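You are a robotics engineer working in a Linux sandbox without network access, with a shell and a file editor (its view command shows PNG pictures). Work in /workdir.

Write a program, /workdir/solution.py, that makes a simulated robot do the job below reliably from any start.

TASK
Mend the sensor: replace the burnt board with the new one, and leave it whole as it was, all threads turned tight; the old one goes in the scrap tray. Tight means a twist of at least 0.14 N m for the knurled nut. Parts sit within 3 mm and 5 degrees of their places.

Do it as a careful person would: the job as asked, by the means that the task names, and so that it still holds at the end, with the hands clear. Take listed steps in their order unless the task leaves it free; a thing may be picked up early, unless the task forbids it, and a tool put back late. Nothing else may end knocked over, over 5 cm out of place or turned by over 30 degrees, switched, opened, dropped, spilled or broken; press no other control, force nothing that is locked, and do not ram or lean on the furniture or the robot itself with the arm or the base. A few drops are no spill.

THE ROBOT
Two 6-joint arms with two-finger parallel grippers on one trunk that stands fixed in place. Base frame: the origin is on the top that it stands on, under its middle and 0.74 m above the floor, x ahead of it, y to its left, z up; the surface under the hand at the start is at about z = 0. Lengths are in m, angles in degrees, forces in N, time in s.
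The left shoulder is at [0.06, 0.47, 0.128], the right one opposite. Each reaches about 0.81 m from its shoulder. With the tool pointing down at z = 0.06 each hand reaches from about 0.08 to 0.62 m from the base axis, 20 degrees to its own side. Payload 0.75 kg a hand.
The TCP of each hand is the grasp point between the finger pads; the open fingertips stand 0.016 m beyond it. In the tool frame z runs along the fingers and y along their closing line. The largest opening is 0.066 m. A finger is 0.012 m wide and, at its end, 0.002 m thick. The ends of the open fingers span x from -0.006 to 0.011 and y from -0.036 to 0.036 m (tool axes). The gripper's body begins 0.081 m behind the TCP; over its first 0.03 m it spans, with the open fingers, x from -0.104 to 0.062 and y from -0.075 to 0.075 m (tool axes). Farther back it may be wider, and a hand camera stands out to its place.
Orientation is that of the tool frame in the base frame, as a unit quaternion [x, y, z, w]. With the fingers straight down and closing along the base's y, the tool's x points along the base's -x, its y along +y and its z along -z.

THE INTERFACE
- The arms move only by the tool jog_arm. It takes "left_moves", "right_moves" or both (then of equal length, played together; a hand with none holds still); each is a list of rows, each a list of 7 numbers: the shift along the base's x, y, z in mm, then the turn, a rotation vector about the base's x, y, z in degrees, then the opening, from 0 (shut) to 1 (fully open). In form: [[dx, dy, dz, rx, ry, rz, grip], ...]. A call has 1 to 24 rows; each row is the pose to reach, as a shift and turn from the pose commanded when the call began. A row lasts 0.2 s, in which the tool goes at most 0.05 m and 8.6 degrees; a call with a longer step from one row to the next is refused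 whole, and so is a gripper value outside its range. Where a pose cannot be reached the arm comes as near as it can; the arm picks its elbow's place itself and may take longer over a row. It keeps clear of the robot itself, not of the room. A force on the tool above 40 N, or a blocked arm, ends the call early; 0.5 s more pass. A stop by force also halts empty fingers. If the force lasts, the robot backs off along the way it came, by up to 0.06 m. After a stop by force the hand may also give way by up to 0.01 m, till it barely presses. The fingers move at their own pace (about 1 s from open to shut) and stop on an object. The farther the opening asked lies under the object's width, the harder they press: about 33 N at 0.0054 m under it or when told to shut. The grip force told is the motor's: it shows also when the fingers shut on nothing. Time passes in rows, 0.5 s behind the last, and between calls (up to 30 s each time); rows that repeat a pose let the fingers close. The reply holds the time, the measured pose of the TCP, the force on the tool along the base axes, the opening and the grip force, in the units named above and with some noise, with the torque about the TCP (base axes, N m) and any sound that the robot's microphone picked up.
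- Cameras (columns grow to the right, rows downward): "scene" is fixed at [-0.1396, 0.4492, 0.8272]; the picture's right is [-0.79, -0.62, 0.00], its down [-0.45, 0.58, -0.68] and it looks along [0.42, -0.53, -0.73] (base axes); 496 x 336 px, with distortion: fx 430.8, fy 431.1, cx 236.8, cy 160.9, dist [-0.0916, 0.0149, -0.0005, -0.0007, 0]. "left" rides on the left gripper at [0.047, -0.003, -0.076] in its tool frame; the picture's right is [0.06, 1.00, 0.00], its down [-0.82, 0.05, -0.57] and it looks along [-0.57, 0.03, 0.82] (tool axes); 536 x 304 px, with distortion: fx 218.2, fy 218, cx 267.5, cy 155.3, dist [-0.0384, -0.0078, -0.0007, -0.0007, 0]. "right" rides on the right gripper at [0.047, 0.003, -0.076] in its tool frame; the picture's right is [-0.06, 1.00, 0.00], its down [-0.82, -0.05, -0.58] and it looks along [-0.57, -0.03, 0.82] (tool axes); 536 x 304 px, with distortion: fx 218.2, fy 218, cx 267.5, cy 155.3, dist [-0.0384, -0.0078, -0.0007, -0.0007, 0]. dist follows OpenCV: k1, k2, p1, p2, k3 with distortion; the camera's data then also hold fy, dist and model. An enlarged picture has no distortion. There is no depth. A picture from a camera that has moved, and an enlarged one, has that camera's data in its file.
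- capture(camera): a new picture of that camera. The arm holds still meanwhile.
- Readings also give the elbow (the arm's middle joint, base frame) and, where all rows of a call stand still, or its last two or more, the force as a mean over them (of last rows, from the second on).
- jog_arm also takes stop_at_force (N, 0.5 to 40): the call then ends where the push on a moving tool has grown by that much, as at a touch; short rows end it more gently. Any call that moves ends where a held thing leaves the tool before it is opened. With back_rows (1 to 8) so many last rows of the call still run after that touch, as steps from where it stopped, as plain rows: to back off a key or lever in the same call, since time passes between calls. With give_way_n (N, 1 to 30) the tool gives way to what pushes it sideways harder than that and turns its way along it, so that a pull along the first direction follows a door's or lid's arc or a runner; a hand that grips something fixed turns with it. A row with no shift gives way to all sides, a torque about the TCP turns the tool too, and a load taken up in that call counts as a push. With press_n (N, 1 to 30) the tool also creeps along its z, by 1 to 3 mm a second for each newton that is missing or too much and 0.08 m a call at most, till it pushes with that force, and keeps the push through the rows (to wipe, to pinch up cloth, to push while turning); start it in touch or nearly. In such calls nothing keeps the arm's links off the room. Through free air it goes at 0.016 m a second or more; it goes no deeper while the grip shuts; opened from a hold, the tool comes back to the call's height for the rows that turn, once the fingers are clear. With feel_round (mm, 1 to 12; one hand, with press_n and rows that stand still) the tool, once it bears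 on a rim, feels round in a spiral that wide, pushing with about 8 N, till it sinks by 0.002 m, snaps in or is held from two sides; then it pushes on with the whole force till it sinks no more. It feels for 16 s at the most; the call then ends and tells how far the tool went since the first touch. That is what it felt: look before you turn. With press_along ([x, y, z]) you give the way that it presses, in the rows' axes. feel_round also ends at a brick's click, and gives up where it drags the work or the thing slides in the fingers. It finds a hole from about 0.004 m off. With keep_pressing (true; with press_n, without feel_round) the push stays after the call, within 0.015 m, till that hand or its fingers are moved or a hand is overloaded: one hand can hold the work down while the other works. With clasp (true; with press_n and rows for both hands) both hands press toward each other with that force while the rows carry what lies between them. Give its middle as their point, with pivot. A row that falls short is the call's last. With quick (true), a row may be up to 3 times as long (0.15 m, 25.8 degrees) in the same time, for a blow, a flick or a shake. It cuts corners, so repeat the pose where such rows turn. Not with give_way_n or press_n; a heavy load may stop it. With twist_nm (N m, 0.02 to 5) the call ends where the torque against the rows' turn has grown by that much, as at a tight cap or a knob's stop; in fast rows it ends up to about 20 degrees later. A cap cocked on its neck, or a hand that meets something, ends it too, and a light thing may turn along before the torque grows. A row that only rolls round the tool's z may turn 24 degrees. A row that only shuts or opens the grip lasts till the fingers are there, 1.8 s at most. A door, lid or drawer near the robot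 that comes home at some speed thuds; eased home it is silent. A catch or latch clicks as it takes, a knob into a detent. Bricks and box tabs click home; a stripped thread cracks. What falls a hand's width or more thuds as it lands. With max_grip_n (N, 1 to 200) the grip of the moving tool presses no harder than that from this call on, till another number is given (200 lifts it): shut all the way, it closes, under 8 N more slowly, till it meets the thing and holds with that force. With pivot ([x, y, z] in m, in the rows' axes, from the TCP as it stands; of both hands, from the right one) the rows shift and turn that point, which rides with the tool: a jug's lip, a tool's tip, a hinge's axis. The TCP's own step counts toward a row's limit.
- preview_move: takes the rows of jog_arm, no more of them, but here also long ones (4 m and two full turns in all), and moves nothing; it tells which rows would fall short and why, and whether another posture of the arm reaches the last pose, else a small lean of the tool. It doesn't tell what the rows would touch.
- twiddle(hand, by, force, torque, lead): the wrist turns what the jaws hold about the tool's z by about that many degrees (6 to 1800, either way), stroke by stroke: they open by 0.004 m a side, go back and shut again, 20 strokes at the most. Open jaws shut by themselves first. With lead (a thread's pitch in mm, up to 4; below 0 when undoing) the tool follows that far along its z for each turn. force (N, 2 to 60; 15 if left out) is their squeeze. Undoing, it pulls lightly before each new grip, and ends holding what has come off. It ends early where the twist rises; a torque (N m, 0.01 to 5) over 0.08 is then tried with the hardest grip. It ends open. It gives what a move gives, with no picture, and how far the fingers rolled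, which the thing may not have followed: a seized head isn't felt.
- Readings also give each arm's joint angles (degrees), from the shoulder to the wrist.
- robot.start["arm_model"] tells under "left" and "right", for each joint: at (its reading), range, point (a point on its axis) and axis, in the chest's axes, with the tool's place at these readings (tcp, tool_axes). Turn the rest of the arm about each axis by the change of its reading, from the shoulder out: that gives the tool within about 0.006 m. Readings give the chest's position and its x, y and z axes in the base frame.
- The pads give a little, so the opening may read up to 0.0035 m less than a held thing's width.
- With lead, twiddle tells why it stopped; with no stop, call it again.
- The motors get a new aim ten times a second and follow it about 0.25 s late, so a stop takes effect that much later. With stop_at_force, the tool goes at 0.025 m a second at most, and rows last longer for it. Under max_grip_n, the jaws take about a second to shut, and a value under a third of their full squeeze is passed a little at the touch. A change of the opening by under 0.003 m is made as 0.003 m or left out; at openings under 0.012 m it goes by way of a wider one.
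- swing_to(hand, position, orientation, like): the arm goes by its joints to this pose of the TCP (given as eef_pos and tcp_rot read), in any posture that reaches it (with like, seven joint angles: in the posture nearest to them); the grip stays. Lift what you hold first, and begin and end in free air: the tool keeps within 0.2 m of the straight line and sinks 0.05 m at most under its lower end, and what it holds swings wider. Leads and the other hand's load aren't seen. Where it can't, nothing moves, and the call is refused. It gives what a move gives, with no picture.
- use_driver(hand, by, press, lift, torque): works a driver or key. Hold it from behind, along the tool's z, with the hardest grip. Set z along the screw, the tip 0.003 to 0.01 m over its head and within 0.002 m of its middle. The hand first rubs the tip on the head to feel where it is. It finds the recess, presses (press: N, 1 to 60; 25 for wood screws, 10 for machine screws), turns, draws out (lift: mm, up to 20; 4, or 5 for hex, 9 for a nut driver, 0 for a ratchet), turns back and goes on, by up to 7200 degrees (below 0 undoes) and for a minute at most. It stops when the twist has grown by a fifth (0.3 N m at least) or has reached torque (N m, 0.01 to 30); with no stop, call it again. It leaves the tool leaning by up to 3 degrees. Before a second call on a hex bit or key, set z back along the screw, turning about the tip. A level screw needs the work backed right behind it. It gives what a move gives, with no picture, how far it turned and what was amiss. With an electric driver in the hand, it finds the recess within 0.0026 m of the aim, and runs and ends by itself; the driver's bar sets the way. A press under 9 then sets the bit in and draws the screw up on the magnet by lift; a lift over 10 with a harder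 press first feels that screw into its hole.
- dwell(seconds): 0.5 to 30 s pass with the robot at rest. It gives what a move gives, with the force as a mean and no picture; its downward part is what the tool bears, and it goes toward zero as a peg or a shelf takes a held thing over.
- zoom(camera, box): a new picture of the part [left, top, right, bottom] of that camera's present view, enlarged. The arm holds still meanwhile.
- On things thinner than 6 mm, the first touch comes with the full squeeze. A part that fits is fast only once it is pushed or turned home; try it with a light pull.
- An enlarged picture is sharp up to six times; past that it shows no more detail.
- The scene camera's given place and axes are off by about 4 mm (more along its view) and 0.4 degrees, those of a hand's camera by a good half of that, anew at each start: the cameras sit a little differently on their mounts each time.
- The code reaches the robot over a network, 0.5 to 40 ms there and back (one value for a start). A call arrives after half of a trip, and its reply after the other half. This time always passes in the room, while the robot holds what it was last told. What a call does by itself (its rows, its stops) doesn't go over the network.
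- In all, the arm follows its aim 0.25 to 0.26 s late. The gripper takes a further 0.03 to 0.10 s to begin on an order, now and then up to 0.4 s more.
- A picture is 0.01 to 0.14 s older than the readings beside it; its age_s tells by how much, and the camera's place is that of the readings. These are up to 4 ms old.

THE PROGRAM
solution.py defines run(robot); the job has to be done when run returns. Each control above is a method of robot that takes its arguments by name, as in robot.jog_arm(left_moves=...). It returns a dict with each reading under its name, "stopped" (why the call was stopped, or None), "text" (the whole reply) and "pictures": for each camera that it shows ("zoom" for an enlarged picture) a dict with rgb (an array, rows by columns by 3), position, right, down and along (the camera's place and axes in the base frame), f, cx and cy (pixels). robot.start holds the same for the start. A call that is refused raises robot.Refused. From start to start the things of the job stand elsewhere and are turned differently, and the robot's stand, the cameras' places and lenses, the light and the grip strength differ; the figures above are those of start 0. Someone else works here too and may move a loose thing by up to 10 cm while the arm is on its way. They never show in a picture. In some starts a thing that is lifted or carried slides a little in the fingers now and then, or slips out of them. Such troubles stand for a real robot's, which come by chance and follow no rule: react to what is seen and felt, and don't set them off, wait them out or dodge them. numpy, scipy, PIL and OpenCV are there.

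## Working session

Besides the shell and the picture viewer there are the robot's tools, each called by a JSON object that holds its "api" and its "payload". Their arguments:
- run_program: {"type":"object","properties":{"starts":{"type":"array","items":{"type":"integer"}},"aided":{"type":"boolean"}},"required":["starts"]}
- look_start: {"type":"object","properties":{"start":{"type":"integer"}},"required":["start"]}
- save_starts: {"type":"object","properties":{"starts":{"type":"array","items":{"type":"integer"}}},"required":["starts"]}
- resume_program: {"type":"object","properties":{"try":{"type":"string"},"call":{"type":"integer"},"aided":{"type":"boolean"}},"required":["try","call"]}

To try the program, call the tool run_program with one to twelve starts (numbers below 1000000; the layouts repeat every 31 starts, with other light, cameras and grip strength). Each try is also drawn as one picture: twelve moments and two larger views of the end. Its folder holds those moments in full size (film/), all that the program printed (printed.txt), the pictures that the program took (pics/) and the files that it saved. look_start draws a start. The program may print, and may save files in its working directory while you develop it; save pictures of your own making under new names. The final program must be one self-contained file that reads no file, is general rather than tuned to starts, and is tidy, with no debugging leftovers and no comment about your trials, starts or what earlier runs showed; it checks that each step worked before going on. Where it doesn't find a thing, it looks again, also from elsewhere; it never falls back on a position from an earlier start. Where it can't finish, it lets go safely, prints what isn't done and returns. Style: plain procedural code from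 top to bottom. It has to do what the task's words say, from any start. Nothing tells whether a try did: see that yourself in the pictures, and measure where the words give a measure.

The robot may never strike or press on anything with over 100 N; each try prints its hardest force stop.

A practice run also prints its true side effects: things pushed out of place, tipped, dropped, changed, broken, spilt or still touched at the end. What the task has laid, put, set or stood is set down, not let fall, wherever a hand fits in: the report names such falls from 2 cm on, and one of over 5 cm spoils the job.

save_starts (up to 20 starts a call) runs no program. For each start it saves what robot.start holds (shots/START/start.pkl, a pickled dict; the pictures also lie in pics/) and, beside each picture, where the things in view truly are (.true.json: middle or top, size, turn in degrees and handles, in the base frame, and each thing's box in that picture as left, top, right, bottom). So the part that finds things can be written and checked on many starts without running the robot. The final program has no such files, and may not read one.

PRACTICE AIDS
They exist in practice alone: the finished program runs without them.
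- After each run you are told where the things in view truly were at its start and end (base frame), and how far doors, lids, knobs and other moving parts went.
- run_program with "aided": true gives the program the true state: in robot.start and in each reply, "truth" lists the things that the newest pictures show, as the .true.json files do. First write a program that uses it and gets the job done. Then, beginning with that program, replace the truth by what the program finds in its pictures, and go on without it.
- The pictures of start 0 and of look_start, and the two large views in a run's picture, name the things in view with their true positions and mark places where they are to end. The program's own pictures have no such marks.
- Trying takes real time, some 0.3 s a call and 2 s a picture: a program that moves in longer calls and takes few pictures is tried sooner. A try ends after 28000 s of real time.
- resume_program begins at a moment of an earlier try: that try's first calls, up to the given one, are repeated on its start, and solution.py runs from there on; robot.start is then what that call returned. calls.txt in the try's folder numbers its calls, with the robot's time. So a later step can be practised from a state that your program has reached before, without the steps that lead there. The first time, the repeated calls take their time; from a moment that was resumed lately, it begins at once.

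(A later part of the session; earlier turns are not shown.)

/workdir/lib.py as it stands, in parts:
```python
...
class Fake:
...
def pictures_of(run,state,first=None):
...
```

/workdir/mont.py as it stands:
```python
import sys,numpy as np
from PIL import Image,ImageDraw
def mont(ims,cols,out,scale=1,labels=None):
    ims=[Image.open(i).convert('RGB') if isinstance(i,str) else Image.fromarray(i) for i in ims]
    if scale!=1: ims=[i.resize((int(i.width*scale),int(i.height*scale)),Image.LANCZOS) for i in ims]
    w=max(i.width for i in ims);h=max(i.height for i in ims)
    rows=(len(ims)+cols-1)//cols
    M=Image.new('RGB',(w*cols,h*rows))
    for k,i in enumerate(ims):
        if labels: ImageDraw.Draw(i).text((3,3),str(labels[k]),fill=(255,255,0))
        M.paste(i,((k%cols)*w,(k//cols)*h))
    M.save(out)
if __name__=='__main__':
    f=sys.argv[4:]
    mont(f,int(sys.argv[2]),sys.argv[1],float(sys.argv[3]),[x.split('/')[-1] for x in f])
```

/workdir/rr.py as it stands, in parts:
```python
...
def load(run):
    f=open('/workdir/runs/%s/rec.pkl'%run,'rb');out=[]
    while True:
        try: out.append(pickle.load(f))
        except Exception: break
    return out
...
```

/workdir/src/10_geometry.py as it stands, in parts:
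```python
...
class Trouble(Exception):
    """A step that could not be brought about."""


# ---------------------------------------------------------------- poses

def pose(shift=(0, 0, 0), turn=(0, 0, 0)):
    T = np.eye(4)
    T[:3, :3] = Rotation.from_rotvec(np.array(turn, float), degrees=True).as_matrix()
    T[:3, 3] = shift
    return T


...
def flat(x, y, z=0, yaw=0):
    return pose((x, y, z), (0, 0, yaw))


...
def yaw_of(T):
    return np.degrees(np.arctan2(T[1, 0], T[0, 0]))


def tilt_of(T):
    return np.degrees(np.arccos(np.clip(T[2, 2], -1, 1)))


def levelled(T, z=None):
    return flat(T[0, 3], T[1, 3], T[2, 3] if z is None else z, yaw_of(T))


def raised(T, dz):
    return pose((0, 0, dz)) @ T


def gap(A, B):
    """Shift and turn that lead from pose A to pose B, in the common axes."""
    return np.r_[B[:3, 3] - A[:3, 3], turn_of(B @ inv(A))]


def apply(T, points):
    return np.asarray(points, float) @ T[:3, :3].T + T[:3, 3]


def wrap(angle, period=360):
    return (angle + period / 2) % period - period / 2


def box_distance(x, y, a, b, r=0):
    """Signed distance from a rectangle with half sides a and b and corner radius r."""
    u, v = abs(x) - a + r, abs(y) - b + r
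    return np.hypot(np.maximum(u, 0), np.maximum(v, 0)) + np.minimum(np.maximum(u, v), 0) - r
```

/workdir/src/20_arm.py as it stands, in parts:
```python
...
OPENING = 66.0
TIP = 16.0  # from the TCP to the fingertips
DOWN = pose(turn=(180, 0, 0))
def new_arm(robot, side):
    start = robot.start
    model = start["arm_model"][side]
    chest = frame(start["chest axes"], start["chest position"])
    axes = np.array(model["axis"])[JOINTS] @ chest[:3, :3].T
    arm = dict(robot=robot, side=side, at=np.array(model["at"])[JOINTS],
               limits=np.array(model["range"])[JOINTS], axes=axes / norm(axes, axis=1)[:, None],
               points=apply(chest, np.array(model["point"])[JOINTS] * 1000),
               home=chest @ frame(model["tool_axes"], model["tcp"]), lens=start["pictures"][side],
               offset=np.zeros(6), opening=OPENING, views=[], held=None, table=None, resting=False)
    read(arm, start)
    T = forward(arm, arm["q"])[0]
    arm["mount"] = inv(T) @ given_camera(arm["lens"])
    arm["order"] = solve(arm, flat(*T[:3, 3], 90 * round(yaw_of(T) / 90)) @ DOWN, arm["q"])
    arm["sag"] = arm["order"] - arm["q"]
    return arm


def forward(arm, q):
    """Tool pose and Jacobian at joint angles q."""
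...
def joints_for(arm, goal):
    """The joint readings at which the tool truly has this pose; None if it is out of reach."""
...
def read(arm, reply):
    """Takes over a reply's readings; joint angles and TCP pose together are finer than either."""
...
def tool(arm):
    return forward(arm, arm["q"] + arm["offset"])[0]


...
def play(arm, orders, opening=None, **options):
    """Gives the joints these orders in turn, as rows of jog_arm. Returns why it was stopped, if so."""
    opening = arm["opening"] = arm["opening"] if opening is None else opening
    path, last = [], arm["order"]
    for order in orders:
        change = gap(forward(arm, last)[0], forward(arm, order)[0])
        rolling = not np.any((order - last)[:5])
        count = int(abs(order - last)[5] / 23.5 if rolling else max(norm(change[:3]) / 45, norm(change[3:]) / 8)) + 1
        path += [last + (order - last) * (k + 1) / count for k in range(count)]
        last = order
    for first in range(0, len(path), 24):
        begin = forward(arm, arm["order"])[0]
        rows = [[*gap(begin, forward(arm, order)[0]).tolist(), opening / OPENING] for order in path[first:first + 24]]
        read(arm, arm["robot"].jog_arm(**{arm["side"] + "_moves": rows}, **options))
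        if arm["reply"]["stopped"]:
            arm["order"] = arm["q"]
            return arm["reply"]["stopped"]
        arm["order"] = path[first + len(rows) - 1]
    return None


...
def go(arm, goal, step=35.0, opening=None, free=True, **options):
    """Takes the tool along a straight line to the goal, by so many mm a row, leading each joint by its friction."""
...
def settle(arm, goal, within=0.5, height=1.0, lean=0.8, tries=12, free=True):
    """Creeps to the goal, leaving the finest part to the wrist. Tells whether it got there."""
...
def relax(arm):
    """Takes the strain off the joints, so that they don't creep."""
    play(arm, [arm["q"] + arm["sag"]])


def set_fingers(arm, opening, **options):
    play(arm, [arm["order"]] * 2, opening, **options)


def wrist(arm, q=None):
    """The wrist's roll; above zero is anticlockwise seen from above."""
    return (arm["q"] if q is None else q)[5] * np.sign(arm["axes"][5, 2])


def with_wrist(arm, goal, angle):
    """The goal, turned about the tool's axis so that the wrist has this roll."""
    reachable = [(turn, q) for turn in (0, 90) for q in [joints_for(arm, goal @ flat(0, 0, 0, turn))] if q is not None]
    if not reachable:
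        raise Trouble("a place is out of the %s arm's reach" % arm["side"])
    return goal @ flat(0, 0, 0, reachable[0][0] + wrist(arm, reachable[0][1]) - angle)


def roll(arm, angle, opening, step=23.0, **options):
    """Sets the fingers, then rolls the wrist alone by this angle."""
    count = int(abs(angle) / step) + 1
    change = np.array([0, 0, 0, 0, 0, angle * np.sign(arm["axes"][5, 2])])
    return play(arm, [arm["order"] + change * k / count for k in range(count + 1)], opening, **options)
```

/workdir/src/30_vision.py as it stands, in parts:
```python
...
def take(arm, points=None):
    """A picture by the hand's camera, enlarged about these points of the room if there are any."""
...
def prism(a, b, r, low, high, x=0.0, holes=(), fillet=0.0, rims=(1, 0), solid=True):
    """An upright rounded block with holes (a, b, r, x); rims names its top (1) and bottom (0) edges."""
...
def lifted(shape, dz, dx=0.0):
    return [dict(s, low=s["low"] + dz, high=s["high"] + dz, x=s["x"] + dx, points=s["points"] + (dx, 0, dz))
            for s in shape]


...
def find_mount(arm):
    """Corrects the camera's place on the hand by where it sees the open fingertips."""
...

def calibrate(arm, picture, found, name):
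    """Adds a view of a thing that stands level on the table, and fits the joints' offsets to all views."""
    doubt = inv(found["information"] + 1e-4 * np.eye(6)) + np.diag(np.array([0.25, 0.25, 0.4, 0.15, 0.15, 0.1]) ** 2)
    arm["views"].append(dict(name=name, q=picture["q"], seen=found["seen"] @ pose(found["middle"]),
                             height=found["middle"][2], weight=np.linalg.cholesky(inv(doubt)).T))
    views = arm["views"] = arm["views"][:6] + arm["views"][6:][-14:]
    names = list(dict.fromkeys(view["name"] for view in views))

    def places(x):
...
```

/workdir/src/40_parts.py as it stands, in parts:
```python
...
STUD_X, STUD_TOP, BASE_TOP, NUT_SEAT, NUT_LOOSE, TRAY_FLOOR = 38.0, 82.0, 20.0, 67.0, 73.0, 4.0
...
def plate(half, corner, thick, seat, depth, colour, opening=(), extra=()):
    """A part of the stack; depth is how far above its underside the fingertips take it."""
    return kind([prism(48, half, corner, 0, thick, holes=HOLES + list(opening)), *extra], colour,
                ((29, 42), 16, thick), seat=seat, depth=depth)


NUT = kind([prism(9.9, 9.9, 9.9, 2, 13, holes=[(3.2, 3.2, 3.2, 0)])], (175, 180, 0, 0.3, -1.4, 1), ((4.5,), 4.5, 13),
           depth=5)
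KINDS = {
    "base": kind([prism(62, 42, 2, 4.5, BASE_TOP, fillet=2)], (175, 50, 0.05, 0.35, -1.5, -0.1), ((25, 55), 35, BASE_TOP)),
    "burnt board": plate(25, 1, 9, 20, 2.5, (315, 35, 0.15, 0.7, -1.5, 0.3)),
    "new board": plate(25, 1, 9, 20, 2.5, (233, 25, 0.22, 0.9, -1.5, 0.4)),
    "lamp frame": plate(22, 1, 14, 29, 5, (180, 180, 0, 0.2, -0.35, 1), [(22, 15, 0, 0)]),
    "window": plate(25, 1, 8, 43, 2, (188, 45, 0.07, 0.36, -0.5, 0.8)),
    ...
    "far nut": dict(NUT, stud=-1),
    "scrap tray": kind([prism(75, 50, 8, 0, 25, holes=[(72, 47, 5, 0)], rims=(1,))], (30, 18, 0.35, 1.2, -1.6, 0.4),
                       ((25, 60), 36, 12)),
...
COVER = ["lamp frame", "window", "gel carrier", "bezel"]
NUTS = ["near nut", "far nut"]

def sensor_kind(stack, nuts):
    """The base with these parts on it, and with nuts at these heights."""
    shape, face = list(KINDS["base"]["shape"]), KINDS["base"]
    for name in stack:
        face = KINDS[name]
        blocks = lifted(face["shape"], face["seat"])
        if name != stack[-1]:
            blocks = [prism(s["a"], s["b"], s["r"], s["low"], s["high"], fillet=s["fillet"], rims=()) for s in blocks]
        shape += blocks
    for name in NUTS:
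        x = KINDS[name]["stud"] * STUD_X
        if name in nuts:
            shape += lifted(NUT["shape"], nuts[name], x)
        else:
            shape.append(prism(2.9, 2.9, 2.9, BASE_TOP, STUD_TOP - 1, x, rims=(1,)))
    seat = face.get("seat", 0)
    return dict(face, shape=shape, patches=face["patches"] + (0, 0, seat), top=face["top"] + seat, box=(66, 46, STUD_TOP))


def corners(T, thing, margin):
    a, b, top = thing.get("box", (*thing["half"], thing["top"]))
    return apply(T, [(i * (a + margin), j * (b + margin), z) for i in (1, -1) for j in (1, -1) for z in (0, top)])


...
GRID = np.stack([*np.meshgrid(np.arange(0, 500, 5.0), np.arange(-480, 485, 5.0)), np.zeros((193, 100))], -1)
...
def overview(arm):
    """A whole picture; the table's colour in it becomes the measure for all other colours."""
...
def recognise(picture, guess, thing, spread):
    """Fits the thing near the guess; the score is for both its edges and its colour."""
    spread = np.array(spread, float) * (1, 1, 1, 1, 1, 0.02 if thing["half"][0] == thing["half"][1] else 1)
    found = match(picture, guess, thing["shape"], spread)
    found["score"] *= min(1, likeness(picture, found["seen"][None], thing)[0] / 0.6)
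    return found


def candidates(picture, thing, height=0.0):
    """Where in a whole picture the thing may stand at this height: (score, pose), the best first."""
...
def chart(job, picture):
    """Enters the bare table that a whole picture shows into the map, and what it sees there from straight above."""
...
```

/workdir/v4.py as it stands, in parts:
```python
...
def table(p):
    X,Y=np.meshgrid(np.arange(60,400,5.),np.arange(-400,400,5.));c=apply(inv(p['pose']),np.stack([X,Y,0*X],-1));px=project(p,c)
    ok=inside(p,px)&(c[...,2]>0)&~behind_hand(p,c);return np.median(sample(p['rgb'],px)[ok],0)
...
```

View /workdir/tmp/m.png

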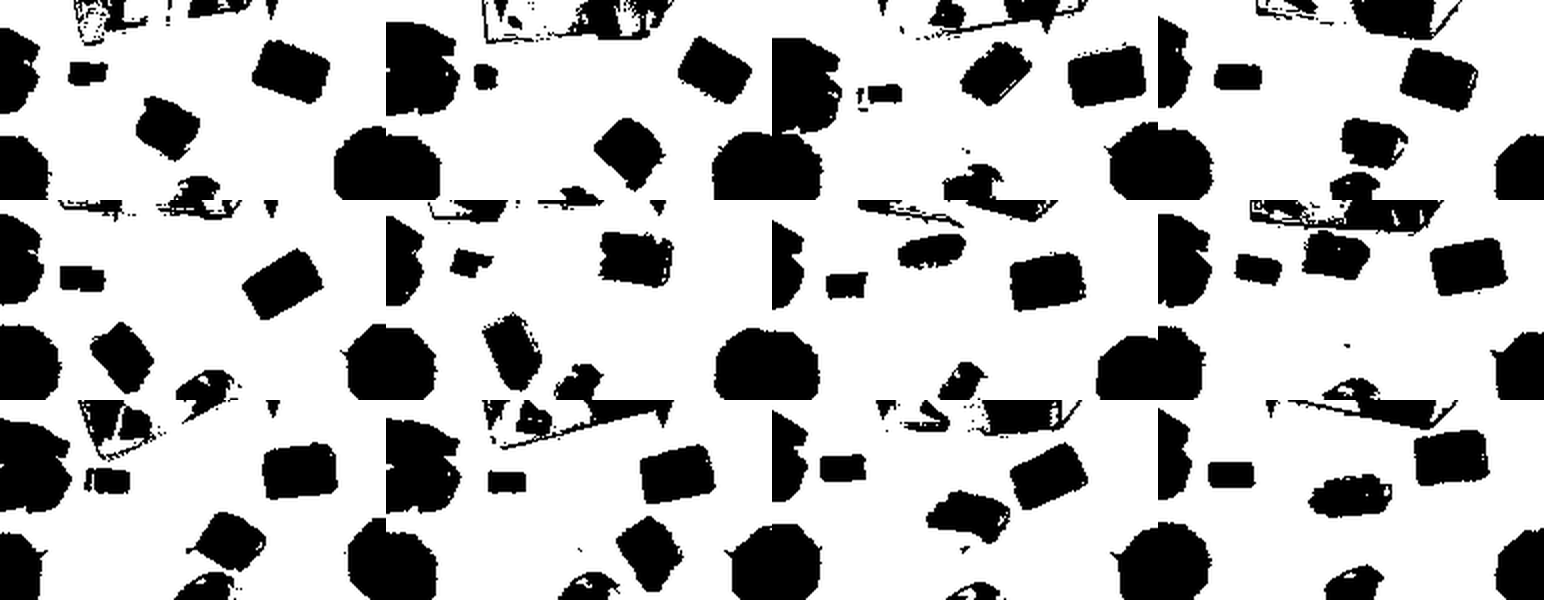

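```bash
cd /workdir && python3 - <<'E'
s=open('src/10_geometry.py').read()
s=s.replace('''    """A step that could not be brought about."""
''','''    """A step that could not be brought about."""


class Slip(Trouble):
    """The held thing has left the fingers."""
''')
open('src/10_geometry.py','w').write(s)
s=open('src/20_arm.py').read()
s=s.replace('''        if arm["reply"]["stopped"]:
            arm["order"] = arm["q"]
            return arm["reply"]["stopped"]
        arm["order"] = path[first + len(rows) - 1]
''','''        stopped, held = arm["reply"]["stopped"], arm["held"]
        arm["order"] = arm["q"] if stopped else path[first + len(rows) - 1]
        if held and arm["width"] < held["width"] - 5:
            arm["held"] = None
            raise Slip("the %s slipped from the fingers" % held["name"])
        if stopped:
            return stopped
''')
open('src/20_arm.py','w').write(s)
s=open('src/40_parts.py').read()
a=s.index('def sensor_kind');b=s.index('def corners')
s=s[:a]+'''def sensor_kind(on):
    """The base with these parts and nuts on it, each at its height."""
    shape, face = list(KINDS["base"]["shape"]), KINDS["base"]
    stack = sorted((name for name in on if name not in NUTS), key=on.get)
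    for name in stack:
        face = KINDS[name]
        blocks = lifted(face["shape"], face["seat"])
        if name != stack[-1]:
            blocks = [prism(s["a"], s["b"], s["r"], s["low"], s["high"], fillet=s["fillet"], rims=()) for s in blocks]
        shape += blocks
    for name in NUTS:
        x = KINDS[name]["x"]
        if name in on:
            shape += lifted(NUT["shape"], on[name], x)
        else:
            shape.append(prism(2.9, 2.9, 2.9, BASE_TOP, STUD_TOP - 1, x, rims=(1,)))
    seat = face.get("seat", 0)
    return dict(face, shape=shape, patches=face["patches"] + (0, 0, seat), top=face["top"] + seat, box=(62, 42, STUD_TOP))


'''+s[b:]
s=s.replace("seat=seat, depth=depth)","seat=seat, x=0, depth=depth)").replace("           depth=5)","           seat=NUT_LOOSE, depth=5)")
s=s.replace("stud=1","x=STUD_X").replace("stud=-1","x=-STUD_X")
s=s.replace('''def corners(T, thing, margin):
    a, b, top = thing.get("box", (*thing["half"], thing["top"]))
''','''def box_of(thing):
    return thing.get("box", (*thing["half"], thing["top"]))


def corners(T, thing, margin):
    a, b, top = box_of(thing)
''')
open('src/40_parts.py','w').write(s)
E
cat > src/50_moves.py <<'E'
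# ---------------------------------------------------------------- getting about

CLEAR = 105.0  # fingertips at this height pass over the sensor, also with a load
REACH = 540.0  # from a shoulder, with the fingers down


def hand_at(P, x=0.0, y=0.0, z=0.0):
    """The tool's pose with its fingertips at this point of the frame P."""
    return P @ flat(x, y, z + TIP) @ DOWN


def to_shoulder(arm, T):
    return arm["points"][0, :2] - T[:2, 3]


def reaches(arm, T):
    return norm(to_shoulder(arm, T)) <= REACH


def radial(arm, T):
    """The level frame at T whose x points to the arm's shoulder."""
    x, y = to_shoulder(arm, T)
    return flat(*T[:3, 3], np.degrees(np.arctan2(y, x)))


def facing(arm, T):
    """T or T turned by half a turn: the one that suits the wrist and keeps the gripper's body off the trunk."""
    def merit(U):
        return U[:3, 0] @ radial(arm, U)[:3, 0] + min(0, norm(apply(U, (-100, 0, 0))[:2]) - 85) / 15

    return max((T, T @ flat(0, 0, 0, 180)), key=merit)


def within_reach(arm, goal):
    """The goal, drawn toward the shoulder and turned a little if need be."""
    for back in range(0, 200, 10):
        for turn in (0, 20, -20):
            T = pose(back * radial(arm, goal)[:3, 0]) @ goal @ flat(0, 0, 0, turn)
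            if joints_for(arm, T) is not None:
                return T
    raise Trouble("a place is out of the %s arm's reach" % arm["side"])


def travel(arm, goal, opening=None):
    """Goes to the goal; unless that is close by, at a height that clears everything."""
    here = tool(arm)
    way = gap(here, goal)
    stations = [(goal, opening)]
    if norm(way[:2]) > 45 or abs(way[5]) > 15:
        stations = [(within_reach(arm, raised(T, CLEAR + TIP - T[2, 3])), fingers)
                    for T, fingers in ((here, None), (goal, opening)) if T[2, 3] < CLEAR + TIP - 6] + stations
    for station, fingers in stations:
        if go(arm, station, opening=fingers):
            raise Trouble("the %s arm was stopped on its way" % arm["side"])


def rest(arm):
    if not arm["resting"]:
        travel(arm, with_wrist(arm, hand_at(flat(300, 1.02 * arm["points"][0, 1]), z=265), 0), OPENING)
        arm["resting"] = True


def use(job, arm):
    """Makes this the working arm, with the other one out of its way."""
    for other in job["arms"]:
        if other is not arm:
            rest(other)
    arm["resting"] = False
    job["arm"] = arm
    return arm


def arm_for(job, *names):
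    """The arm that reaches the first of these things and, if one does, the others too."""
    def cost(arm):
        far = [norm(to_shoulder(arm, job["places"][name])) for name in names if name in job["places"]]
        return max(far[0], REACH), max(far) > REACH, max(far) - 40 * (arm is job["arm"])

    return use(job, min(job["arms"], key=cost))


# ---------------------------------------------------------------- looking

def forms(job, name):
    """What the thing may look like: the sensor with and without the part that is in doubt."""
    if name != "sensor":
        return [KINDS[name]]
    doubt = job["doubt"]
    return [sensor_kind(job["on"])] + ([sensor_kind({**job["on"], doubt: KINDS[doubt]["seat"]})] if doubt else [])


def seat_of(job, name):
    """The pose of a part or nut on the sensor."""
    return job["places"]["sensor"] @ flat(KINDS[name]["x"], 0, job["on"].get(name, KINDS[name]["seat"]))


def in_tray(job, P):
    return np.all(abs(apply(inv(job["places"]["scrap tray"]), P[:3, 3])[:2]) < (40, 28))


def ground(job, name, P):
    """The height of what the thing stands on at P."""
    return TRAY_FLOOR if name != "scrap tray" and in_tray(job, P) else 0.0


def look_round(arm, x, y):
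    """Whole pictures to all sides from high above this place."""
    station = within_reach(arm, hand_at(radial(arm, flat(np.clip(x, 220, 330), y)), z=255))
    travel(arm, with_wrist(arm, station, -135), OPENING)
    pictures = []
    for turn in (0, 90, 90, 90):
        roll(arm, turn, OPENING)
        arm["aligned"] = arm["aligned"] or find_mount(arm)
        pictures.append(overview(arm))
    return pictures


def best_places(job, name, pictures):
    """The likeliest places of the thing in these pictures."""
    found = [c for picture in pictures for form in forms(job, name) for c in candidates(picture, form)]
    places = []
    for score, P in sorted(found, key=lambda c: -c[0]):
        if score > 0.44 and P[0, 3] < 450 and all(norm(gap(P, other)[:2]) > 45 for other in places):
            turned = abs(wrap(yaw_of(P) - yaw_of(job["places"].get(name, P)))) > 90
            places.append(P @ flat(0, 0, 0, 180 * turned))
    return places[:3]


def survey(job, names, x=230, y=190):
    """Looks round with both hands and notes where the named things seem to be. Returns the pictures by side."""
    pictures = {arm["side"]: look_round(use(job, arm), x, y * np.sign(arm["points"][0, 1])) for arm in job["arms"]}
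    for name in names:
        for P in best_places(job, name, pictures["left"] + pictures["right"])[:1]:
            job["places"][name] = P
    return pictures


def examine(job, arm, name, P, spread):
    """An enlarged picture of the thing near P, and the best fit of it."""
    shapes = forms(job, name)
    picture = take(arm, corners(P, shapes[0], 6 + 2 * spread[0]))
    return picture, max((recognise(picture, P, form, spread) for form in shapes), key=lambda found: found["score"])


def confirm(job, arm, name, P, close):
    """Looks at the thing from above, then from close by. Returns its pose and the last picture, or None."""
    thing, floor, rough = forms(job, name)[0], ground(job, name, P), not arm["views"]
    P, top = levelled(P, floor), box_of(thing)[2]
    views = [(32, max(top + 50, 110), (7, 7, 7, 3, 3, 3) if rough else (6, 6, 2.5, 1.2, 1.2, 4)),
             (20, max(top + 14, 50), (1.5, 1.5, 1.5, 0.8, 0.8, 1))]
    for back, height, spread in views[:1 + close]:
        frame_ = radial(arm, P) if name in NUTS else facing(arm, P)
        travel(arm, within_reach(arm, hand_at(frame_, back, 0, height)), OPENING)
        picture, found = examine(job, arm, name, P, spread)
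        if (found["score"] < 0.5 or tilt_of(found["pose"]) > (11 if rough else 5)
                or abs(found["pose"][2, 3] - floor) > (25 if rough else 6)):
            return None
        P = levelled(found["pose"] @ pose(found["middle"])) @ pose(-found["middle"])
    return P, picture


def settle_doubt(job, picture):
    """Tells from a picture of the sensor whether the part in doubt is on it, and how high."""
    name, seat = job["doubt"], seat_of(job, job["doubt"])
    nut = name in NUTS
    found = recognise(picture, raised(seat, -3 * nut), KINDS[name], (0.5, 0.5, 3 if nut else 1.5, 1, 1, 1))
    miss = gap(seat, found["pose"])
    if found["score"] > 0.5 and norm(miss[:2]) < 2.5 and -3 - 6 * nut < miss[2] < 3:
        job["on"][name] = KINDS[name]["seat"] + nut * miss[2]
    job["doubt"] = None


def locate(job, arm, name, close=True):
    """Finds the thing afresh: where it was, then round about, then from everywhere. The hand stays above it."""
    last = job["places"][name]
    for stage in range(3):
        if stage == 0:
            guesses = [last]
        elif stage == 1:
            travel(arm, within_reach(arm, hand_at(radial(arm, last), 70, 0, 200)), OPENING)
            guesses = best_places(job, name, [overview(arm)])
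        else:
            guesses = best_places(job, name, look_round(arm, *last[:2, 3]))
        for guess in guesses:
            if norm(to_shoulder(arm, guess)) > REACH + 25:
                continue
            result = confirm(job, arm, name, guess, close)
            if result:
                job["places"][name], job["seen by"][name] = result[0], arm["side"]
                if name == "sensor" and job["doubt"]:
                    settle_doubt(job, result[1])
                return job["places"][name]
    survey(job, [name])
    raise Trouble("the %s is not where it was" % name)


def learn_arm(job, arm, name):
    """Finds the offsets of the arm's joints from several views of one thing."""
    P = locate(job, arm, name, close=False)
    low = 0.7 * (STUD_TOP - box_of(forms(job, name)[0])[2])
    spread = (5, 5, 7, 3, 3, 3)
    for turn, lean, back, height in ((0, 0, 35, 125), (0, 0, 45, 185), (40, 0, 45, 135), (-40, 0, 45, 135),
                                     (0, -20, 25, 135), (0, 0, 25, 108)):
        view = facing(arm, P) @ flat(0, 0, 0, turn) @ flat(back, 0, height - low + TIP) @ pose(turn=(0, lean, 0)) @ DOWN
        go(arm, within_reach(arm, view))
        picture, found = examine(job, arm, name, P, spread)
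        if found["score"] > 0.5:
            P, spread = levelled(calibrate(arm, picture, found), 0), (3, 3, 3, 1.5, 1.5, 1.5)
    if len(arm["views"]) < 4:
        arm["views"], arm["offset"] = [], np.zeros(6)
        raise Trouble("the %s arm could not get its bearings" % arm["side"])
    job["places"][name], job["seen by"][name] = P, None


def glance(job, arm, name):
    """Past the held thing, makes sure that the sensor or the tray still stands where it was seen."""
    P = job["places"][name]
    views = [hand_at(facing(arm, P), 55, y, CLEAR) for y in (85, -85)]
    travel(arm, within_reach(arm, min(views, key=lambda T: abs(T[0, 3] - 240))))
    found = examine(job, arm, name, P, (3, 3, 1.5, 1, 1, 2))[1]
    if found["score"] < 0.4 or norm(gap(P, found["pose"])[:2]) > 6:
        raise Trouble("the %s no longer stands where it did" % name)


def free_spot(job, arms, name):
    """A place for the thing on bare table, near the sensor, that these arms can reach."""
    taken = np.full(GRID.shape[:2], 999.0)
    for other, P in job["places"].items():
        if other != name and other not in job["on"]:
            local = apply(inv(P), GRID)
            half = (72, 52) if other == "sensor" else KINDS.get(other, KINDS["new board"])["half"]
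            taken = np.minimum(taken, box_distance(local[..., 0], local[..., 1], *half))
    blots = ndimage.label(~job["bare"], np.ones((3, 3)))[0]
    strange = ((blots > 0) & (np.bincount(blots.ravel())[blots] > 6) & (taken > 20)) | (norm(GRID, axis=-1) < 60)
    open_ = 5 * ndimage.distance_transform_edt(~np.pad(strange, 1, constant_values=True))[1:-1, 1:-1]
    regions = ndimage.label(open_ > 22)[0]
    open_ = open_ * (regions == np.bincount(regions[regions > 0]).argmax())
    room = np.minimum(open_, taken)

    def at(values, points):
        return ndimage.map_coordinates(values, ((points - GRID[0, 0, :2]) / 5).T[::-1], order=1)

    cells = GRID[::2, ::2, :2].reshape(-1, 2)
    for arm in arms:
        far = norm(cells - arm["points"][0, :2], axis=1)
        cells = cells[(far > 230) & (far < REACH - (8 if len(arms) > 1 else 30)) & (cells[:, 0] >= 90)]
    toward = arms[0]["points"][0, :2] - cells
    length, width = (0, 42) if name in NUTS else (27, 52)
    best = (np.inf, None)
    for turn in range(-60, 61, 15):
        yaws = np.arctan2(toward[:, 1], toward[:, 0]) + np.radians(turn)
        along = np.c_[np.cos(yaws), np.sin(yaws)]
        lack = np.maximum(width - np.min([at(room, cells + k * length * along) for k in (-1, 0, 1)], 0), 0)
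        for end in (-1, 1)[:len(arms)]:
            lack = np.maximum(lack, 0.5 * (55 - at(open_, cells + end * 55 * along)))
        cost = norm(cells - job["places"]["sensor"][:2, 3], axis=1) + 0.7 * abs(turn) + 25 * lack
        k = cost.argmin()
        if cost[k] < best[0] and lack[k] < 18:
            best = (cost[k], flat(*cells[k], 0, np.degrees(yaws[k])))
    if best[1] is None:
        raise Trouble("there is no room on the table for the %s" % name)
    return best[1]


E
cat > src/60_job.py <<'E'
# ---------------------------------------------------------------- handling

GRIP = 30.0  # N
NUT_OPENING = 32.0
NUT_LEVEL = 74.0  # the fingertips' height when they turn a nut: on its side, but above the gel
STROKE = 165.0  # the wrist rolls between minus and plus this
TIGHT = 0.28  # N m as read, which leaves the required 0.14 a margin for the wrist's friction


def come_down(arm, goal, opening):
    """Lowers the open fingers round a thing."""
    travel(arm, raised(goal, 22), opening)
    settle(arm, raised(goal, 18), 1.5, 4, 1.5, 4)
    if go(arm, goal, 7, free=False) or gap(goal, tool(arm))[2] > 4.5:
        raise Trouble("the fingers met something on their way down")
    settle(arm, goal, 1.0, 1.0, 1.2, 5)
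    relax(arm)


def shut_on(arm, name):
    set_fingers(arm, 0, max_grip_n=GRIP)
    if not -4 < arm["width"] - 2 * KINDS[name]["half"][1] < 2:
        raise Trouble("the fingers did not get the %s" % name)


def hold(job, arm, name, P):
    """Notes that the thing at P is now in the fingers, which centre it."""
    grasp = inv(tool(arm)) @ P
    grasp[1, 3] = 0
    arm["held"] = dict(name=name, width=arm["width"], grasp=grasp, cover=KINDS[name]["shape"])
    job["on"].pop(name, None)


def pick(job, arm, name, P):
    P = radial(arm, P) if name in NUTS else facing(arm, P)
    thing = KINDS[name]
    come_down(arm, hand_at(P, 0 if name in NUTS else 3, 0, thing["depth"]), min(OPENING, 2 * thing["half"][1] + 22))
    shut_on(arm, name)
    top = STUD_TOP + 6 if name in job["on"] else P[2, 3] + 15
    hold(job, arm, name, P)
    go(arm, raised(tool(arm), top - P[2, 3]), 6, free=False)


def measure_grasp(arm):
    """Sees how the thing sits in the fingers. Tells whether that could be made out."""
    held = arm["held"]
    thing, guess = KINDS[held["name"]], tool(arm) @ held["grasp"]
    picture = dict(take(arm, corners(guess, thing, 6)), of_held=True)
    for spread in ((1.5, 0.7, 1.5, 1.5, 2.5, 1.5), (5, 1, 4, 2, 10, 2)):
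        found = recognise(picture, guess, thing, spread)
        if found["score"] > 0.55:
            held["grasp"] = inv(tool(arm)) @ found["pose"]
            return True
    return False


def load_to(arm, P):
    """The tool's pose that brings the held thing to P."""
    return P @ inv(arm["held"]["grasp"])


def let_go(job, arm):
    held, arm["held"] = arm["held"], None
    job["places"][held["name"]] = levelled(tool(arm) @ held["grasp"])
    relax(arm)
    set_fingers(arm, min(OPENING, arm["width"] + 10))
    go(arm, raised(tool(arm), 30), 10)


def set_down(job, arm, P):
    """Lowers the held thing till it stands at P, and lets go."""
    travel(arm, load_to(arm, raised(P, 40)))
    measure_grasp(arm)
    go(arm, load_to(arm, raised(P, 12)), 12)
    stopped = go(arm, load_to(arm, raised(P, -1.5)), 4, free=False)
    if stopped or gap(load_to(arm, P), tool(arm))[2] > 5:
        job["bare"] &= norm(GRID[..., :2] - P[:2, 3], axis=-1) > 40
        raise Trouble("the %s met something where it was to be set down" % arm["held"]["name"])
    let_go(job, arm)


def put_on_studs(job, arm):
    """Threads the held part onto both studs, or the held nut onto its stud, and sets it down there."""
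    name = arm["held"]["name"]
    glance(job, arm, "sensor")
    seat = seat_of(job, name)
    seat = levelled(pose(seat[:3, 3] - job["places"]["sensor"][:3, 3]) @ facing(arm, job["places"]["sensor"]))
    clear = STUD_TOP - KINDS[name]["seat"]
    for dx, dy in ((0, 0), (0, 0), (1.2, 0), (-1.2, 0), (0, 1.2), (0, -1.2)):
        aim = seat @ flat(dx, dy)
        travel(arm, load_to(arm, raised(aim, clear + 14)))
        if not measure_grasp(arm):
            raise Trouble("it can't be seen how the %s sits in the fingers" % name)
        go(arm, load_to(arm, raised(aim, clear + 5)), 5)
        settle(arm, load_to(arm, raised(aim, clear + 4)), 0.6, 1.5, 1.0, 8)
        go(arm, load_to(arm, raised(aim, clear - 8)), 3, free=False)
        measure_grasp(arm)
        now = tool(arm) @ arm["held"]["grasp"]
        if now[2, 3] - seat[2, 3] < clear - 4 and tilt_of(now) < 5:
            break
        go(arm, raised(tool(arm), 12), 5, free=False)
    else:
        raise Trouble("the %s does not go onto the studs" % name)
    go(arm, load_to(arm, raised(aim, -1.5)), 5, free=False)
    if gap(load_to(arm, aim), tool(arm))[2] > 3:
        raise Trouble("the %s sticks on the studs" % name)
    job["doubt"] = name
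    let_go(job, arm)


# ---------------------------------------------------------------- the nuts

def at_nut(job, name, level):
    return hand_at(job["places"]["sensor"], KINDS[name]["x"], 0, level)


def grip_nut(job, arm, name, angle, level):
    """With open fingers rolls the wrist to this angle, then centres on the nut and grips it."""
    goal = with_wrist(arm, at_nut(job, name, level), angle)
    if norm(gap(tool(arm), goal)[:3]) > 8:
        travel(arm, with_wrist(arm, raised(goal, 22), wrist(arm)), NUT_OPENING)
        roll(arm, angle - wrist(arm), NUT_OPENING)
        come_down(arm, goal, NUT_OPENING)
    else:
        roll(arm, angle - wrist(arm), NUT_OPENING)
        if not settle(arm, goal, 1.5, 1.5, 1.5, 0):
            settle(arm, goal, 1.0, 1.0, 1.2, 5)
            relax(arm)
    shut_on(arm, name)
    if norm(gap(tool(arm), goal)[:2]) > 3.5:
        raise Trouble("the %s is not where it was seen" % name)


def unscrew(job, arm, name):
    """Turns the nut back, stroke by stroke, till a light pull lifts it off its stud."""
    for stroke in range(14):
        rise = np.clip(job["on"][name] - NUT_SEAT, 0, NUT_LOOSE - NUT_SEAT)
        grip_nut(job, arm, name, -STROKE, NUT_LEVEL + rise / 2)
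        if roll(arm, 2 * STROKE, 0):
            raise Trouble("the hand was stopped in turning the %s" % name)
        job["on"][name] += STROKE / 180
        if job["on"][name] > NUT_LOOSE:
            roll(arm, -STROKE, 0)
            roll(arm, STROKE, 0)
            before = tool(arm)
            go(arm, raised(before, 8), 4, free=False)
            if tool(arm)[2, 3] - before[2, 3] > 4:
                job["on"][name] = NUT_LOOSE
                hold(job, arm, name, flat(*(before[:3, 3] * (1, 1, 0)), yaw_of(before)) @ flat(0, 0, seat_of(job, name)[2, 3]))
                go(arm, raised(before, 20), 5, free=False)
                return
            go(arm, before, 4, free=False)
            relax(arm)
    raise Trouble("the %s does not come off" % name)


def twist(arm):
    return abs(arm["reply"][arm["side"] + "_torque"][2])


def tighten(job, name):
    """Turns the nut down till the wrist reads the twist TIGHT, and sees that it then sits on the bezel."""
    arm = arm_for(job, "sensor")
    if job["doubt"] or job["seen by"].get("sensor") != arm["side"]:
        locate(job, arm, "sensor")
    for stroke in range(14):
        left = job["on"][name] - NUT_SEAT
        grip_nut(job, arm, name, STROKE, NUT_LEVEL + max(left, 0) / 2)
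        if left > 4.5:
            go(arm, raised(tool(arm), -2), 2, free=False)
        if left < 0.3 or roll(arm, -2 * STROKE, 0, 23 if left > 3 else 14, twist_nm=0.1):
            relax(arm)
            for _ in range(10):
                if twist(arm) < TIGHT and wrist(arm) > -STROKE - 2:
                    roll(arm, -4, 0)
        tight = twist(arm) >= TIGHT
        relax(arm)
        job["on"][name] = max(job["on"][name] - STROKE / 180, NUT_SEAT + 0.5)
        if tight:
            break
    set_fingers(arm, NUT_OPENING)
    go(arm, raised(tool(arm), 25), 10)
    job["on"].pop(name)
    job["doubt"] = name
    locate(job, arm, "sensor")
    if not tight or job["on"].get(name, np.inf) > NUT_SEAT + 2.5:
        raise Trouble("the %s is not down and tight" % name)
    job["on"][name] = NUT_SEAT
    return True


# ---------------------------------------------------------------- the job

def advance(job, name, goal):
    """Carries the thing one stage toward the goal: table, sensor or scrap tray. True once it is seen to be there."""
    if job["doubt"]:
        locate(job, arm_for(job, "sensor"), "sensor")
    source = "sensor" if name in job["on"] else name
    if source == goal:
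        return True
    if source == name and (goal == "table" or goal == "scrap tray" and in_tray(job, job["places"][name])):
        P = locate(job, arm_for(job, name), name, close=False)
        return goal == "table" or in_tray(job, P)
    arm = arm_for(job, source, goal)
    direct = goal != "table" and reaches(arm, job["places"][goal])
    if direct and job["seen by"].get(goal) != arm["side"]:
        locate(job, arm, goal)
    P = locate(job, arm, source)
    if not direct:
        chart(job, overview(arm))
        if goal != "table":
            job["places"].pop("relay", None)
        spot = free_spot(job, [arm] + [other for other in job["arms"] if other is not arm and goal != "table"], name)
    if source == "sensor" and name in NUTS:
        unscrew(job, arm, name)
    else:
        pick(job, arm, name, seat_of(job, name) if source == "sensor" else P)
    if not direct:
        set_down(job, arm, spot)
    elif goal == "sensor":
        put_on_studs(job, arm)
    else:
        glance(job, arm, goal)
        set_down(job, arm, raised(facing(arm, job["places"][goal]), TRAY_FLOOR))
    return False


def free_hand(job):
    """Sets down whatever the working hand holds, opens it and lifts it clear."""
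    arm = job["arm"]
    relax(arm)
    if arm["held"]:
        name = arm["held"]["name"]
        go(arm, within_reach(arm, raised(tool(arm), max(5, CLEAR + TIP - tool(arm)[2, 3]))), 6, free=False)
        set_down(job, arm, free_spot(job, [arm], name))
    elif tool(arm)[2, 3] < CLEAR + TIP:
        set_fingers(arm, min(OPENING, arm["width"] + 10))
        go(arm, within_reach(arm, raised(tool(arm), CLEAR + TIP - tool(arm)[2, 3])), 10)


def persist(job, name, step, *details):
    """Repeats a step on a thing till it tells that it is done; after a mishap it starts from what is seen."""
    mishaps = 0
    while mishaps < 7:
        try:
            if mishaps:
                free_hand(job)
            for _ in range(4):
                if step(job, name, *details):
                    return
            raise Trouble("the %s does not get there" % name)
        except (Trouble, job["robot"].Refused) as trouble:
            print("Trying again:", trouble)
            mishaps += 1
            arm = job["arm"]
            job["seen by"].clear()
            if name in KINDS and "seat" in KINDS[name]:
                if isinstance(trouble, Slip) or name not in job["places"]:
                    job["places"][name] = levelled(tool(arm) @ DOWN, 0)
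                if reaches(arm, job["places"]["sensor"]):
                    job["on"].pop(name, None)
                    job["doubt"] = name
    raise Trouble("too many mishaps")


def get_bearings(job, _):
    """Finds sensor, new board and tray, gauges both arms on them and maps the bare table."""
    wanted = ("sensor", "new board", "scrap tray")
    pictures = survey(job, wanted, *((230, 190), (280, 100), (240, 300))[job["surveys"] % 3])
    job["surveys"] += 1
    for name in wanted:
        if name not in job["places"]:
            raise Trouble("the %s is not to be seen" % name)
    for arm in sorted(job["arms"], key=lambda arm: -norm(to_shoulder(arm, job["places"]["sensor"]))):
        if not arm["views"]:
            near = [name for name in wanted if norm(to_shoulder(arm, job["places"][name])) < REACH - 15]
            learn_arm(job, use(job, arm), near[0] if near else "sensor")
        for picture in pictures[arm["side"]]:
            chart(job, dict(picture, pose=forward(arm, picture["q"] + arm["offset"])[0] @ picture["mount"]))
    if not all(reaches(arm, job["places"]["sensor"]) for arm in job["arms"]):
        job["places"]["relay"] = free_spot(job, job["arms"], "relay")
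    return True


def fasten(job, name):
    """Brings the nut onto its stud, if it is not there, and turns it tight."""
    return advance(job, name, "sensor") and tighten(job, name)


def new_job(robot):
    arms = [new_arm(robot, side) for side in ("left", "right")]
    on = {name: KINDS[name]["seat"] for name in ["burnt board"] + COVER} | dict.fromkeys(NUTS, NUT_SEAT)
    return {"robot": robot, "arms": arms, "arm": arms[0], "on": on, "doubt": None, "places": {}, "seen by": {},
            "bare": np.zeros(GRID.shape[:2], bool), "surveys": 0}


STEPS = ([("find the things", "things", get_bearings)]
         + [("take the %s off" % name, name, advance, "table") for name in NUTS + COVER[::-1]]
         + [("put the burnt board in the scrap tray", "burnt board", advance, "scrap tray")]
         + [("put the %s on" % name, name, advance, "sensor") for name in ["new board"] + COVER]
         + [("screw the %s on" % name, name, fasten) for name in NUTS]
         + [("check that the %s has stayed tight" % NUTS[0], NUTS[0], fasten)])


E
cat > src/90_run.py <<'E'
def run(robot):
    job = new_job(robot)
    done = 0
    try:
        for _, name, step, *details in STEPS:
            persist(job, name, step, *details)
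            done += 1
        print("The sensor is mended, both nuts are tight and the burnt board is in the scrap tray.")
    except Trouble as trouble:
        print("Stopped (%s). Not done: %s." % (trouble, "; ".join(step[0] for step in STEPS[done:])))
    for _ in range(3):
        try:
            free_hand(job)
            for arm in job["arms"]:
                rest(arm)
            return
        except (Trouble, robot.Refused) as trouble:
            print("In clearing the hands:", trouble)
E
python3 - <<'E'
s=open('/workdir/src/30_vision.py').read()
a=s.index('def calibrate')
s=s[:a]+'''def calibrate(arm, picture, found):
    """Adds a view of the thing, which stands level on the table, and fits the joints' offsets to all views."""
    doubt = inv(found["information"] + 1e-4 * np.eye(6)) + np.diag(np.array([0.25, 0.25, 0.4, 0.15, 0.15, 0.1]) ** 2)
    views = arm["views"]
    views.append(dict(q=picture["q"], seen=found["seen"] @ pose(found["middle"]), weight=np.linalg.cholesky(inv(doubt)).T))

    def places(x):
        mount = arm["mount"] @ pose(turn=x[6:9])
        return [forward(arm, view["q"] + x[:6])[0] @ mount @ view["seen"] for view in views]

    def misfit(x):
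        terms = [x[:6] / 3.0, x[6:9] / 0.15,
                 (forward(arm, views[0]["q"] + x[:6])[0] - forward(arm, views[0]["q"])[0])[:3, 3] / 6.0]
        for view, place in zip(views, places(x)):
            terms.append(view["weight"] @ gap(np.eye(4), inv(place) @ flat(x[9], x[10], found["middle"][2], x[11])))
        return np.concatenate(terms)

    begin = np.r_[arm["offset"], np.zeros(3)]
    latest = places(begin)[-1]
    best = least_squares(misfit, np.r_[begin, latest[:2, 3], yaw_of(latest)], loss="soft_l1", f_scale=1.5, max_nfev=25,
                         x_scale="jac", ftol=1e-4)
    arm["offset"] = best.x[:6]
    return forward(arm, picture["q"] + arm["offset"])[0] @ arm["mount"] @ found["seen"]


'''
open('/workdir/src/30_vision.py','w').write(s)
s=open('/workdir/src/20_arm.py').read()
s=s.replace("table=None, resting=False)","table=None, resting=False, aligned=False)")
open('/workdir/src/20_arm.py','w').write(s)
E
cat > v7.py <<'E'
from lib import *
import time
arm=pickle.load(open('runs/014_start0/state291.pkl','rb'))[0]
S=pickle.load(open('runs/014_start0/state291.pkl','rb'))[1]
arm,pics=pictures_of('014_start0','014_start0/state291')
order=['burnt board']+COVER
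for k,n in ((122,5),(124,5),(152,4),(154,4),(185,3),(187,3),(217,2),(219,2),(260,1),(262,1),(291,1)):
    p=pics[k];p['table']=np.array([160.,147,131]);t0=time.process_time();line=''
    for m in (n-1,n,n+1):
        if m>5: continue
        on={x:KINDS[x]['seat'] for x in order[:m]}
        f=recognise(p,S,sensor_kind(on),(3,3,2,1,1,2));line+=' | m%d %.2f %s'%(m,f['score'],gap(S,f['pose'])[:3].round(1))
        if m>=n:
            P=f['pose'] if m==n else P
            g=recognise(p,P@flat(0,0,KINDS[order[m-1]]['seat']),KINDS[order[m-1]],(.5,.5,1.5,1,1,1));line+=' part %.2f %s'%(g['score'],gap(P@flat(0,0,KINDS[order[m-1]]['seat']),g['pose'])[:3].round(1))
    g=recognise(p,P@flat(38,0,70),NUT,(.5,.5,3,1,1,1));line+=' nut %.2f'%g['score']
    print(k,n,line,'%.1f'%(time.process_time()-t0))
E
python3 v7.py
```

```text
122 5  | m4 0.00 [-1.2 -1.2  8. ] | m5 0.79 [-3.9 -1.2 -0.7] part 0.74 [0.7 0.5 1.3] nut 0.00 0.5
124 5  | m4 0.00 [-1.4 -2.   6.8] | m5 0.82 [-2.6  0.1 -0.1] part 0.75 [0.3 0.1 0.5] nut 0.00 0.5
152 4  | m3 0.00 [-3.7 -1.1  0.2] | m4 0.75 [-3.8 -0.9 -0.4] part 0.75 [0.5 0.4 1.1] | m5 0.00 [-4.3 -1.2 -1.5] part 0.00 [-0.   0.9 -6.3] nut 0.00 0.7
154 4  | m3 0.00 [-2.6 -0.3  0.4] | m4 0.79 [-2.6 -0.2  0.3] part 0.73 [0.2 0.1 0.2] | m5 0.00 [-3.  -0.3 -0.4] part 0.00 [-0.8  1.1 -6.6] nut 0.00 0.7
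185 3  | m2 0.60 [-2.2  0.6  1.1] | m3 0.76 [-2.3  0.6  0.9] part 0.75 [0.4 0.  0.6] | m4 0.00 [-2.7  0.4 -0.5] part 0.00 [-0.2  1.1 -5.9] nut 0.10 0.6
187 3  | m2 0.41 [-2.4  0.1  0.8] | m3 0.78 [-2.4  0.   0.6] part 0.72 [0.5 0.2 0.8] | m4 0.00 [-2.5 -0.2  0.4] part 0.00 [2.1 1.1 2.7] nut 0.12 0.7
217 2  | m1 0.00 [-4.7 -1.6 -2.2] | m2 0.79 [-2.3  0.8  1. ] part 0.87 [0.5 0.  0.8] | m3 0.56 [-4.  -0.3 -2.1] part 0.40 [ 1.3  0.7 -2.5] nut 0.15 0.6
219 2  | m1 0.00 [-3.3 -1.7  0.6] | m2 0.79 [-2.5 -0.3  0.5] part 0.77 [0.7 0.4 1. ] | m3 0.56 [-2.7 -0.6  0.6] part 0.34 [ 0.7  0.7 -2.2] nut 0.09 0.6
260 1  | m0 0.67 [-4.2 -1.2 -1.9] | m1 0.74 [-2.4  0.2  1.4] part 0.78 [0.1 0.1 0.5] | m2 0.00 [-1.5  1.8  1.7] part 0.00 [-0.8  1.8 -3.7] nut 0.07 0.6
262 1  | m0 0.73 [-2.5 -0.2  0.4] | m1 0.73 [-2.   0.6  0.9] part 0.74 [0.  0.  0.3] | m2 0.21 [-1.1  2.1  1.2] part 0.13 [1.2 1.1 0.2] nut 0.19 0.6
291 1  | m0 0.69 [-2.8 -0.2 -0. ] | m1 0.75 [-2.8 -0.2  0.4] part 0.77 [-0.   0.4  0.8] | m2 0.00 [-2.   1.2  0.9] part 0.14 [1.4 1.2 3.1] nut 0.12 0.6
```

```bash
cd /workdir && python3 - <<'E'
s=open('src/60_job.py').read()
s=s.replace('''            roll(arm, -STROKE, 0)
            roll(arm, STROKE, 0)
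''','')
s=s.replace('''hold(job, arm, name, flat(*(before[:3, 3] * (1, 1, 0)), yaw_of(before)) @ flat(0, 0, seat_of(job, name)[2, 3]))''','''hold(job, arm, name, levelled(before @ DOWN, seat_of(job, name)[2, 3]))
                arm["held"]["grasp"] = inv(before) @ levelled(before @ DOWN, seat_of(job, name)[2, 3])''')
s=s.replace('''                job["on"][name] = NUT_LOOSE
                hold(job, arm, name, levelled(before @ DOWN, seat_of(job, name)[2, 3]))
                arm["held"]["grasp"] = inv(before) @ levelled(before @ DOWN, seat_of(job, name)[2, 3])
''','''                hold(job, arm, name, tool(arm) @ DOWN @ flat(0, 0, NUT_LOOSE - level - TIP))
''')
s=s.replace('''        rise = np.clip(job["on"][name] - NUT_SEAT, 0, NUT_LOOSE - NUT_SEAT)
        grip_nut(job, arm, name, -STROKE, NUT_LEVEL + rise / 2)
''','''        level = NUT_LEVEL + np.clip(job["on"][name] - NUT_SEAT, 0, NUT_LOOSE - NUT_SEAT) / 2
        grip_nut(job, arm, name, -STROKE, level)
''')
a=s.index('    for arm in sorted(job["arms"], key=lambda arm: -norm');b=s.index('def fasten')
s=s[:a]+'''    for arm in sorted(job["arms"], key=lambda arm: -norm(to_shoulder(arm, job["places"]["sensor"]))):
        if not arm["views"]:
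            near = [name for name in wanted if norm(to_shoulder(arm, job["places"][name])) < REACH - 15]
            learn_arm(job, use(job, arm), near[0] if near else "sensor")
        for picture in pictures[arm["side"]]:
            picture["pose"] = forward(arm, picture["q"] + arm["offset"])[0] @ picture["mount"]
            chart(job, picture)
    note_places(job, [name for name in wanted if name not in job["seen by"]], pictures)
    if not all(reaches(arm, job["places"]["sensor"]) for arm in job["arms"]):
        job["places"]["relay"] = free_spot(job, job["arms"], "relay")
    return True


'''+s[b:]
open('src/60_job.py','w').write(s)
s=open('src/50_moves.py').read()
s=s.replace('''def survey(job, names, x=230, y=190):''','''def note_places(job, names, pictures):
    for name in names:
        for P in best_places(job, name, pictures["left"] + pictures["right"])[:1]:
            job["places"][name] = P


def survey(job, names, x=230, y=190):''')
s=s.replace('''    for name in names:
        for P in best_places(job, name, pictures["left"] + pictures["right"])[:1]:
            job["places"][name] = P
    return pictures''','''    note_places(job, names, pictures)
    return pictures''')
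open('src/50_moves.py','w').write(s)
E
cat > v8.py <<'E'
from lib import *
import json
ims=[]
for s in range(31):
    T={}
    for f in glob.glob('shots/%d/**/*.true.json'%s,recursive=True):
        d=json.load(open(f));d=d if isinstance(d,list) else d.get('things',d)
        for t in d: T[t['name']]=t
    g=lambda n:flat(T[n]['centre'][0]*1000,T[n]['centre'][1]*1000,0,T[n].get('yaw',0))
    job=new_job(Fake(pickle.load(open('shots/%d/start.pkl'%s,'rb'))))
    job['places']={'sensor':g('sensor base'),'new board':g('board'),'scrap tray':g('scrap tray')}
    def d(P,a,b): l=apply(inv(P),GRID);return box_distance(l[...,0],l[...,1],a,b)
    bare=(d(g('sensor base'),66,46)>5)&(d(g('board'),48,25)>5)&(d(g('scrap tray'),75,50)>5)&(norm(GRID-(60,470,0),axis=-1)>125)&(norm(GRID-(60,-470,0),axis=-1)>125)&(norm(GRID-(300,470,0),axis=-1)>110)
    if 'touch sensor leaflet' in T: bare&=d(g('touch sensor leaflet'),210,96)>5
    job['bare']=bare;S=job['places']['sensor']
    arm=min(job['arms'],key=lambda a:norm(to_shoulder(a,S)))
    far=max(norm(to_shoulder(a,S)) for a in job['arms']);msg=''
    for n in (['relay'] if far>540 else [])+NUTS+COVER[::-1]:
        try: job['places'][n]=free_spot(job,job['arms'] if n=='relay' else [arm],n);job['on'].pop(n,0)
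        except Trouble as e: msg+=str(e)
    print(s,round(far),[round(norm(gap(S,P)[:2])) for n,P in job['places'].items()][3:],msg)
    im=np.dstack([cv2.resize(bare.astype('uint8')*200+40,None,fx=2.5,fy=2.5,interpolation=0)]*3)
    for n,P in list(job['places'].items())[3:]:
        a,b=KINDS.get(n,KINDS['new board'])['half'];c=apply(P,[(a,b,0),(-a,b,0),(-a,-b,0),(a,-b,0)])[:,:2]
        cv2.fillPoly(im,[((c-GRID[0,0,:2])/2+1).astype(np.int32)],(255,0,0) if n=='relay' else (0,0,255))
    ims.append(np.ascontiguousarray(im.transpose(1,0,2)[::-1,::-1][:,60:-60]))
mont(ims,6,'tmp/m.png',0.8,range(31))
E
python3 v8.py
```

```text
0 550 [132, 97, 109, 136, 165, 187, 248] 
1 560 [110, 96, 110, 140, 154, 166, 228] 
2 627 [143, 95, 110, 153, 159, 164, 216] 
3 513 [95, 110, 141, 168, 180, 243] 
4 496 [99, 117, 143, 173, 193, 235] 
5 521 [94, 109, 152, 159, 182, 212] 
6 517 [95, 114, 151, 168, 197, 288] 
7 570 [119, 118, 132, 189, 196, 232, 262] 
8 494 [102, 115, 146, 166, 187, 234] 
9 618 [135, 98, 112, 167, 172, 146, 185] 
10 519 [103, 108, 160, 180, 181, 287] 
11 517 [98, 115, 162, 176, 317, 314] 
12 555 [129, 99, 116, 143, 165, 200, 239] 
13 586 [148, 98, 112, 179, 152, 154, 232] 
14 520 [96, 113, 152, 161, 175, 330] 
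15 553 [113, 102, 115, 160, 161, 205, 191] 
16 668 [149, 98, 116, 154, 189, 241, 262] 
17 644 [135, 114, 118, 160, 156, 197, 258] 
18 526 [98, 101, 145, 153, 198, 214] 
19 606 [131, 96, 115, 149, 163, 187, 226] 
20 631 [120, 108, 128, 171, 179, 203, 200] 
21 518 [97, 108, 131, 181, 196, 246] 
22 558 [162, 95, 117, 138, 149, 233, 290] 
23 602 [131, 106, 153, 204, 212, 242, 254] 
24 558 [151, 98, 100, 150, 152, 176, 219] 
25 547 [143, 95, 118, 156, 176, 204, 273] 
26 629 [147, 95, 116, 222, 261, 286, 305] 
27 507 [96, 97, 152, 164, 250, 264] 
28 583 [134, 96, 105, 142, 142, 161, 151] 
29 533 [99, 101, 142, 144, 153, 234] 
30 505 [98, 99, 146, 147, 152, 229] 
```

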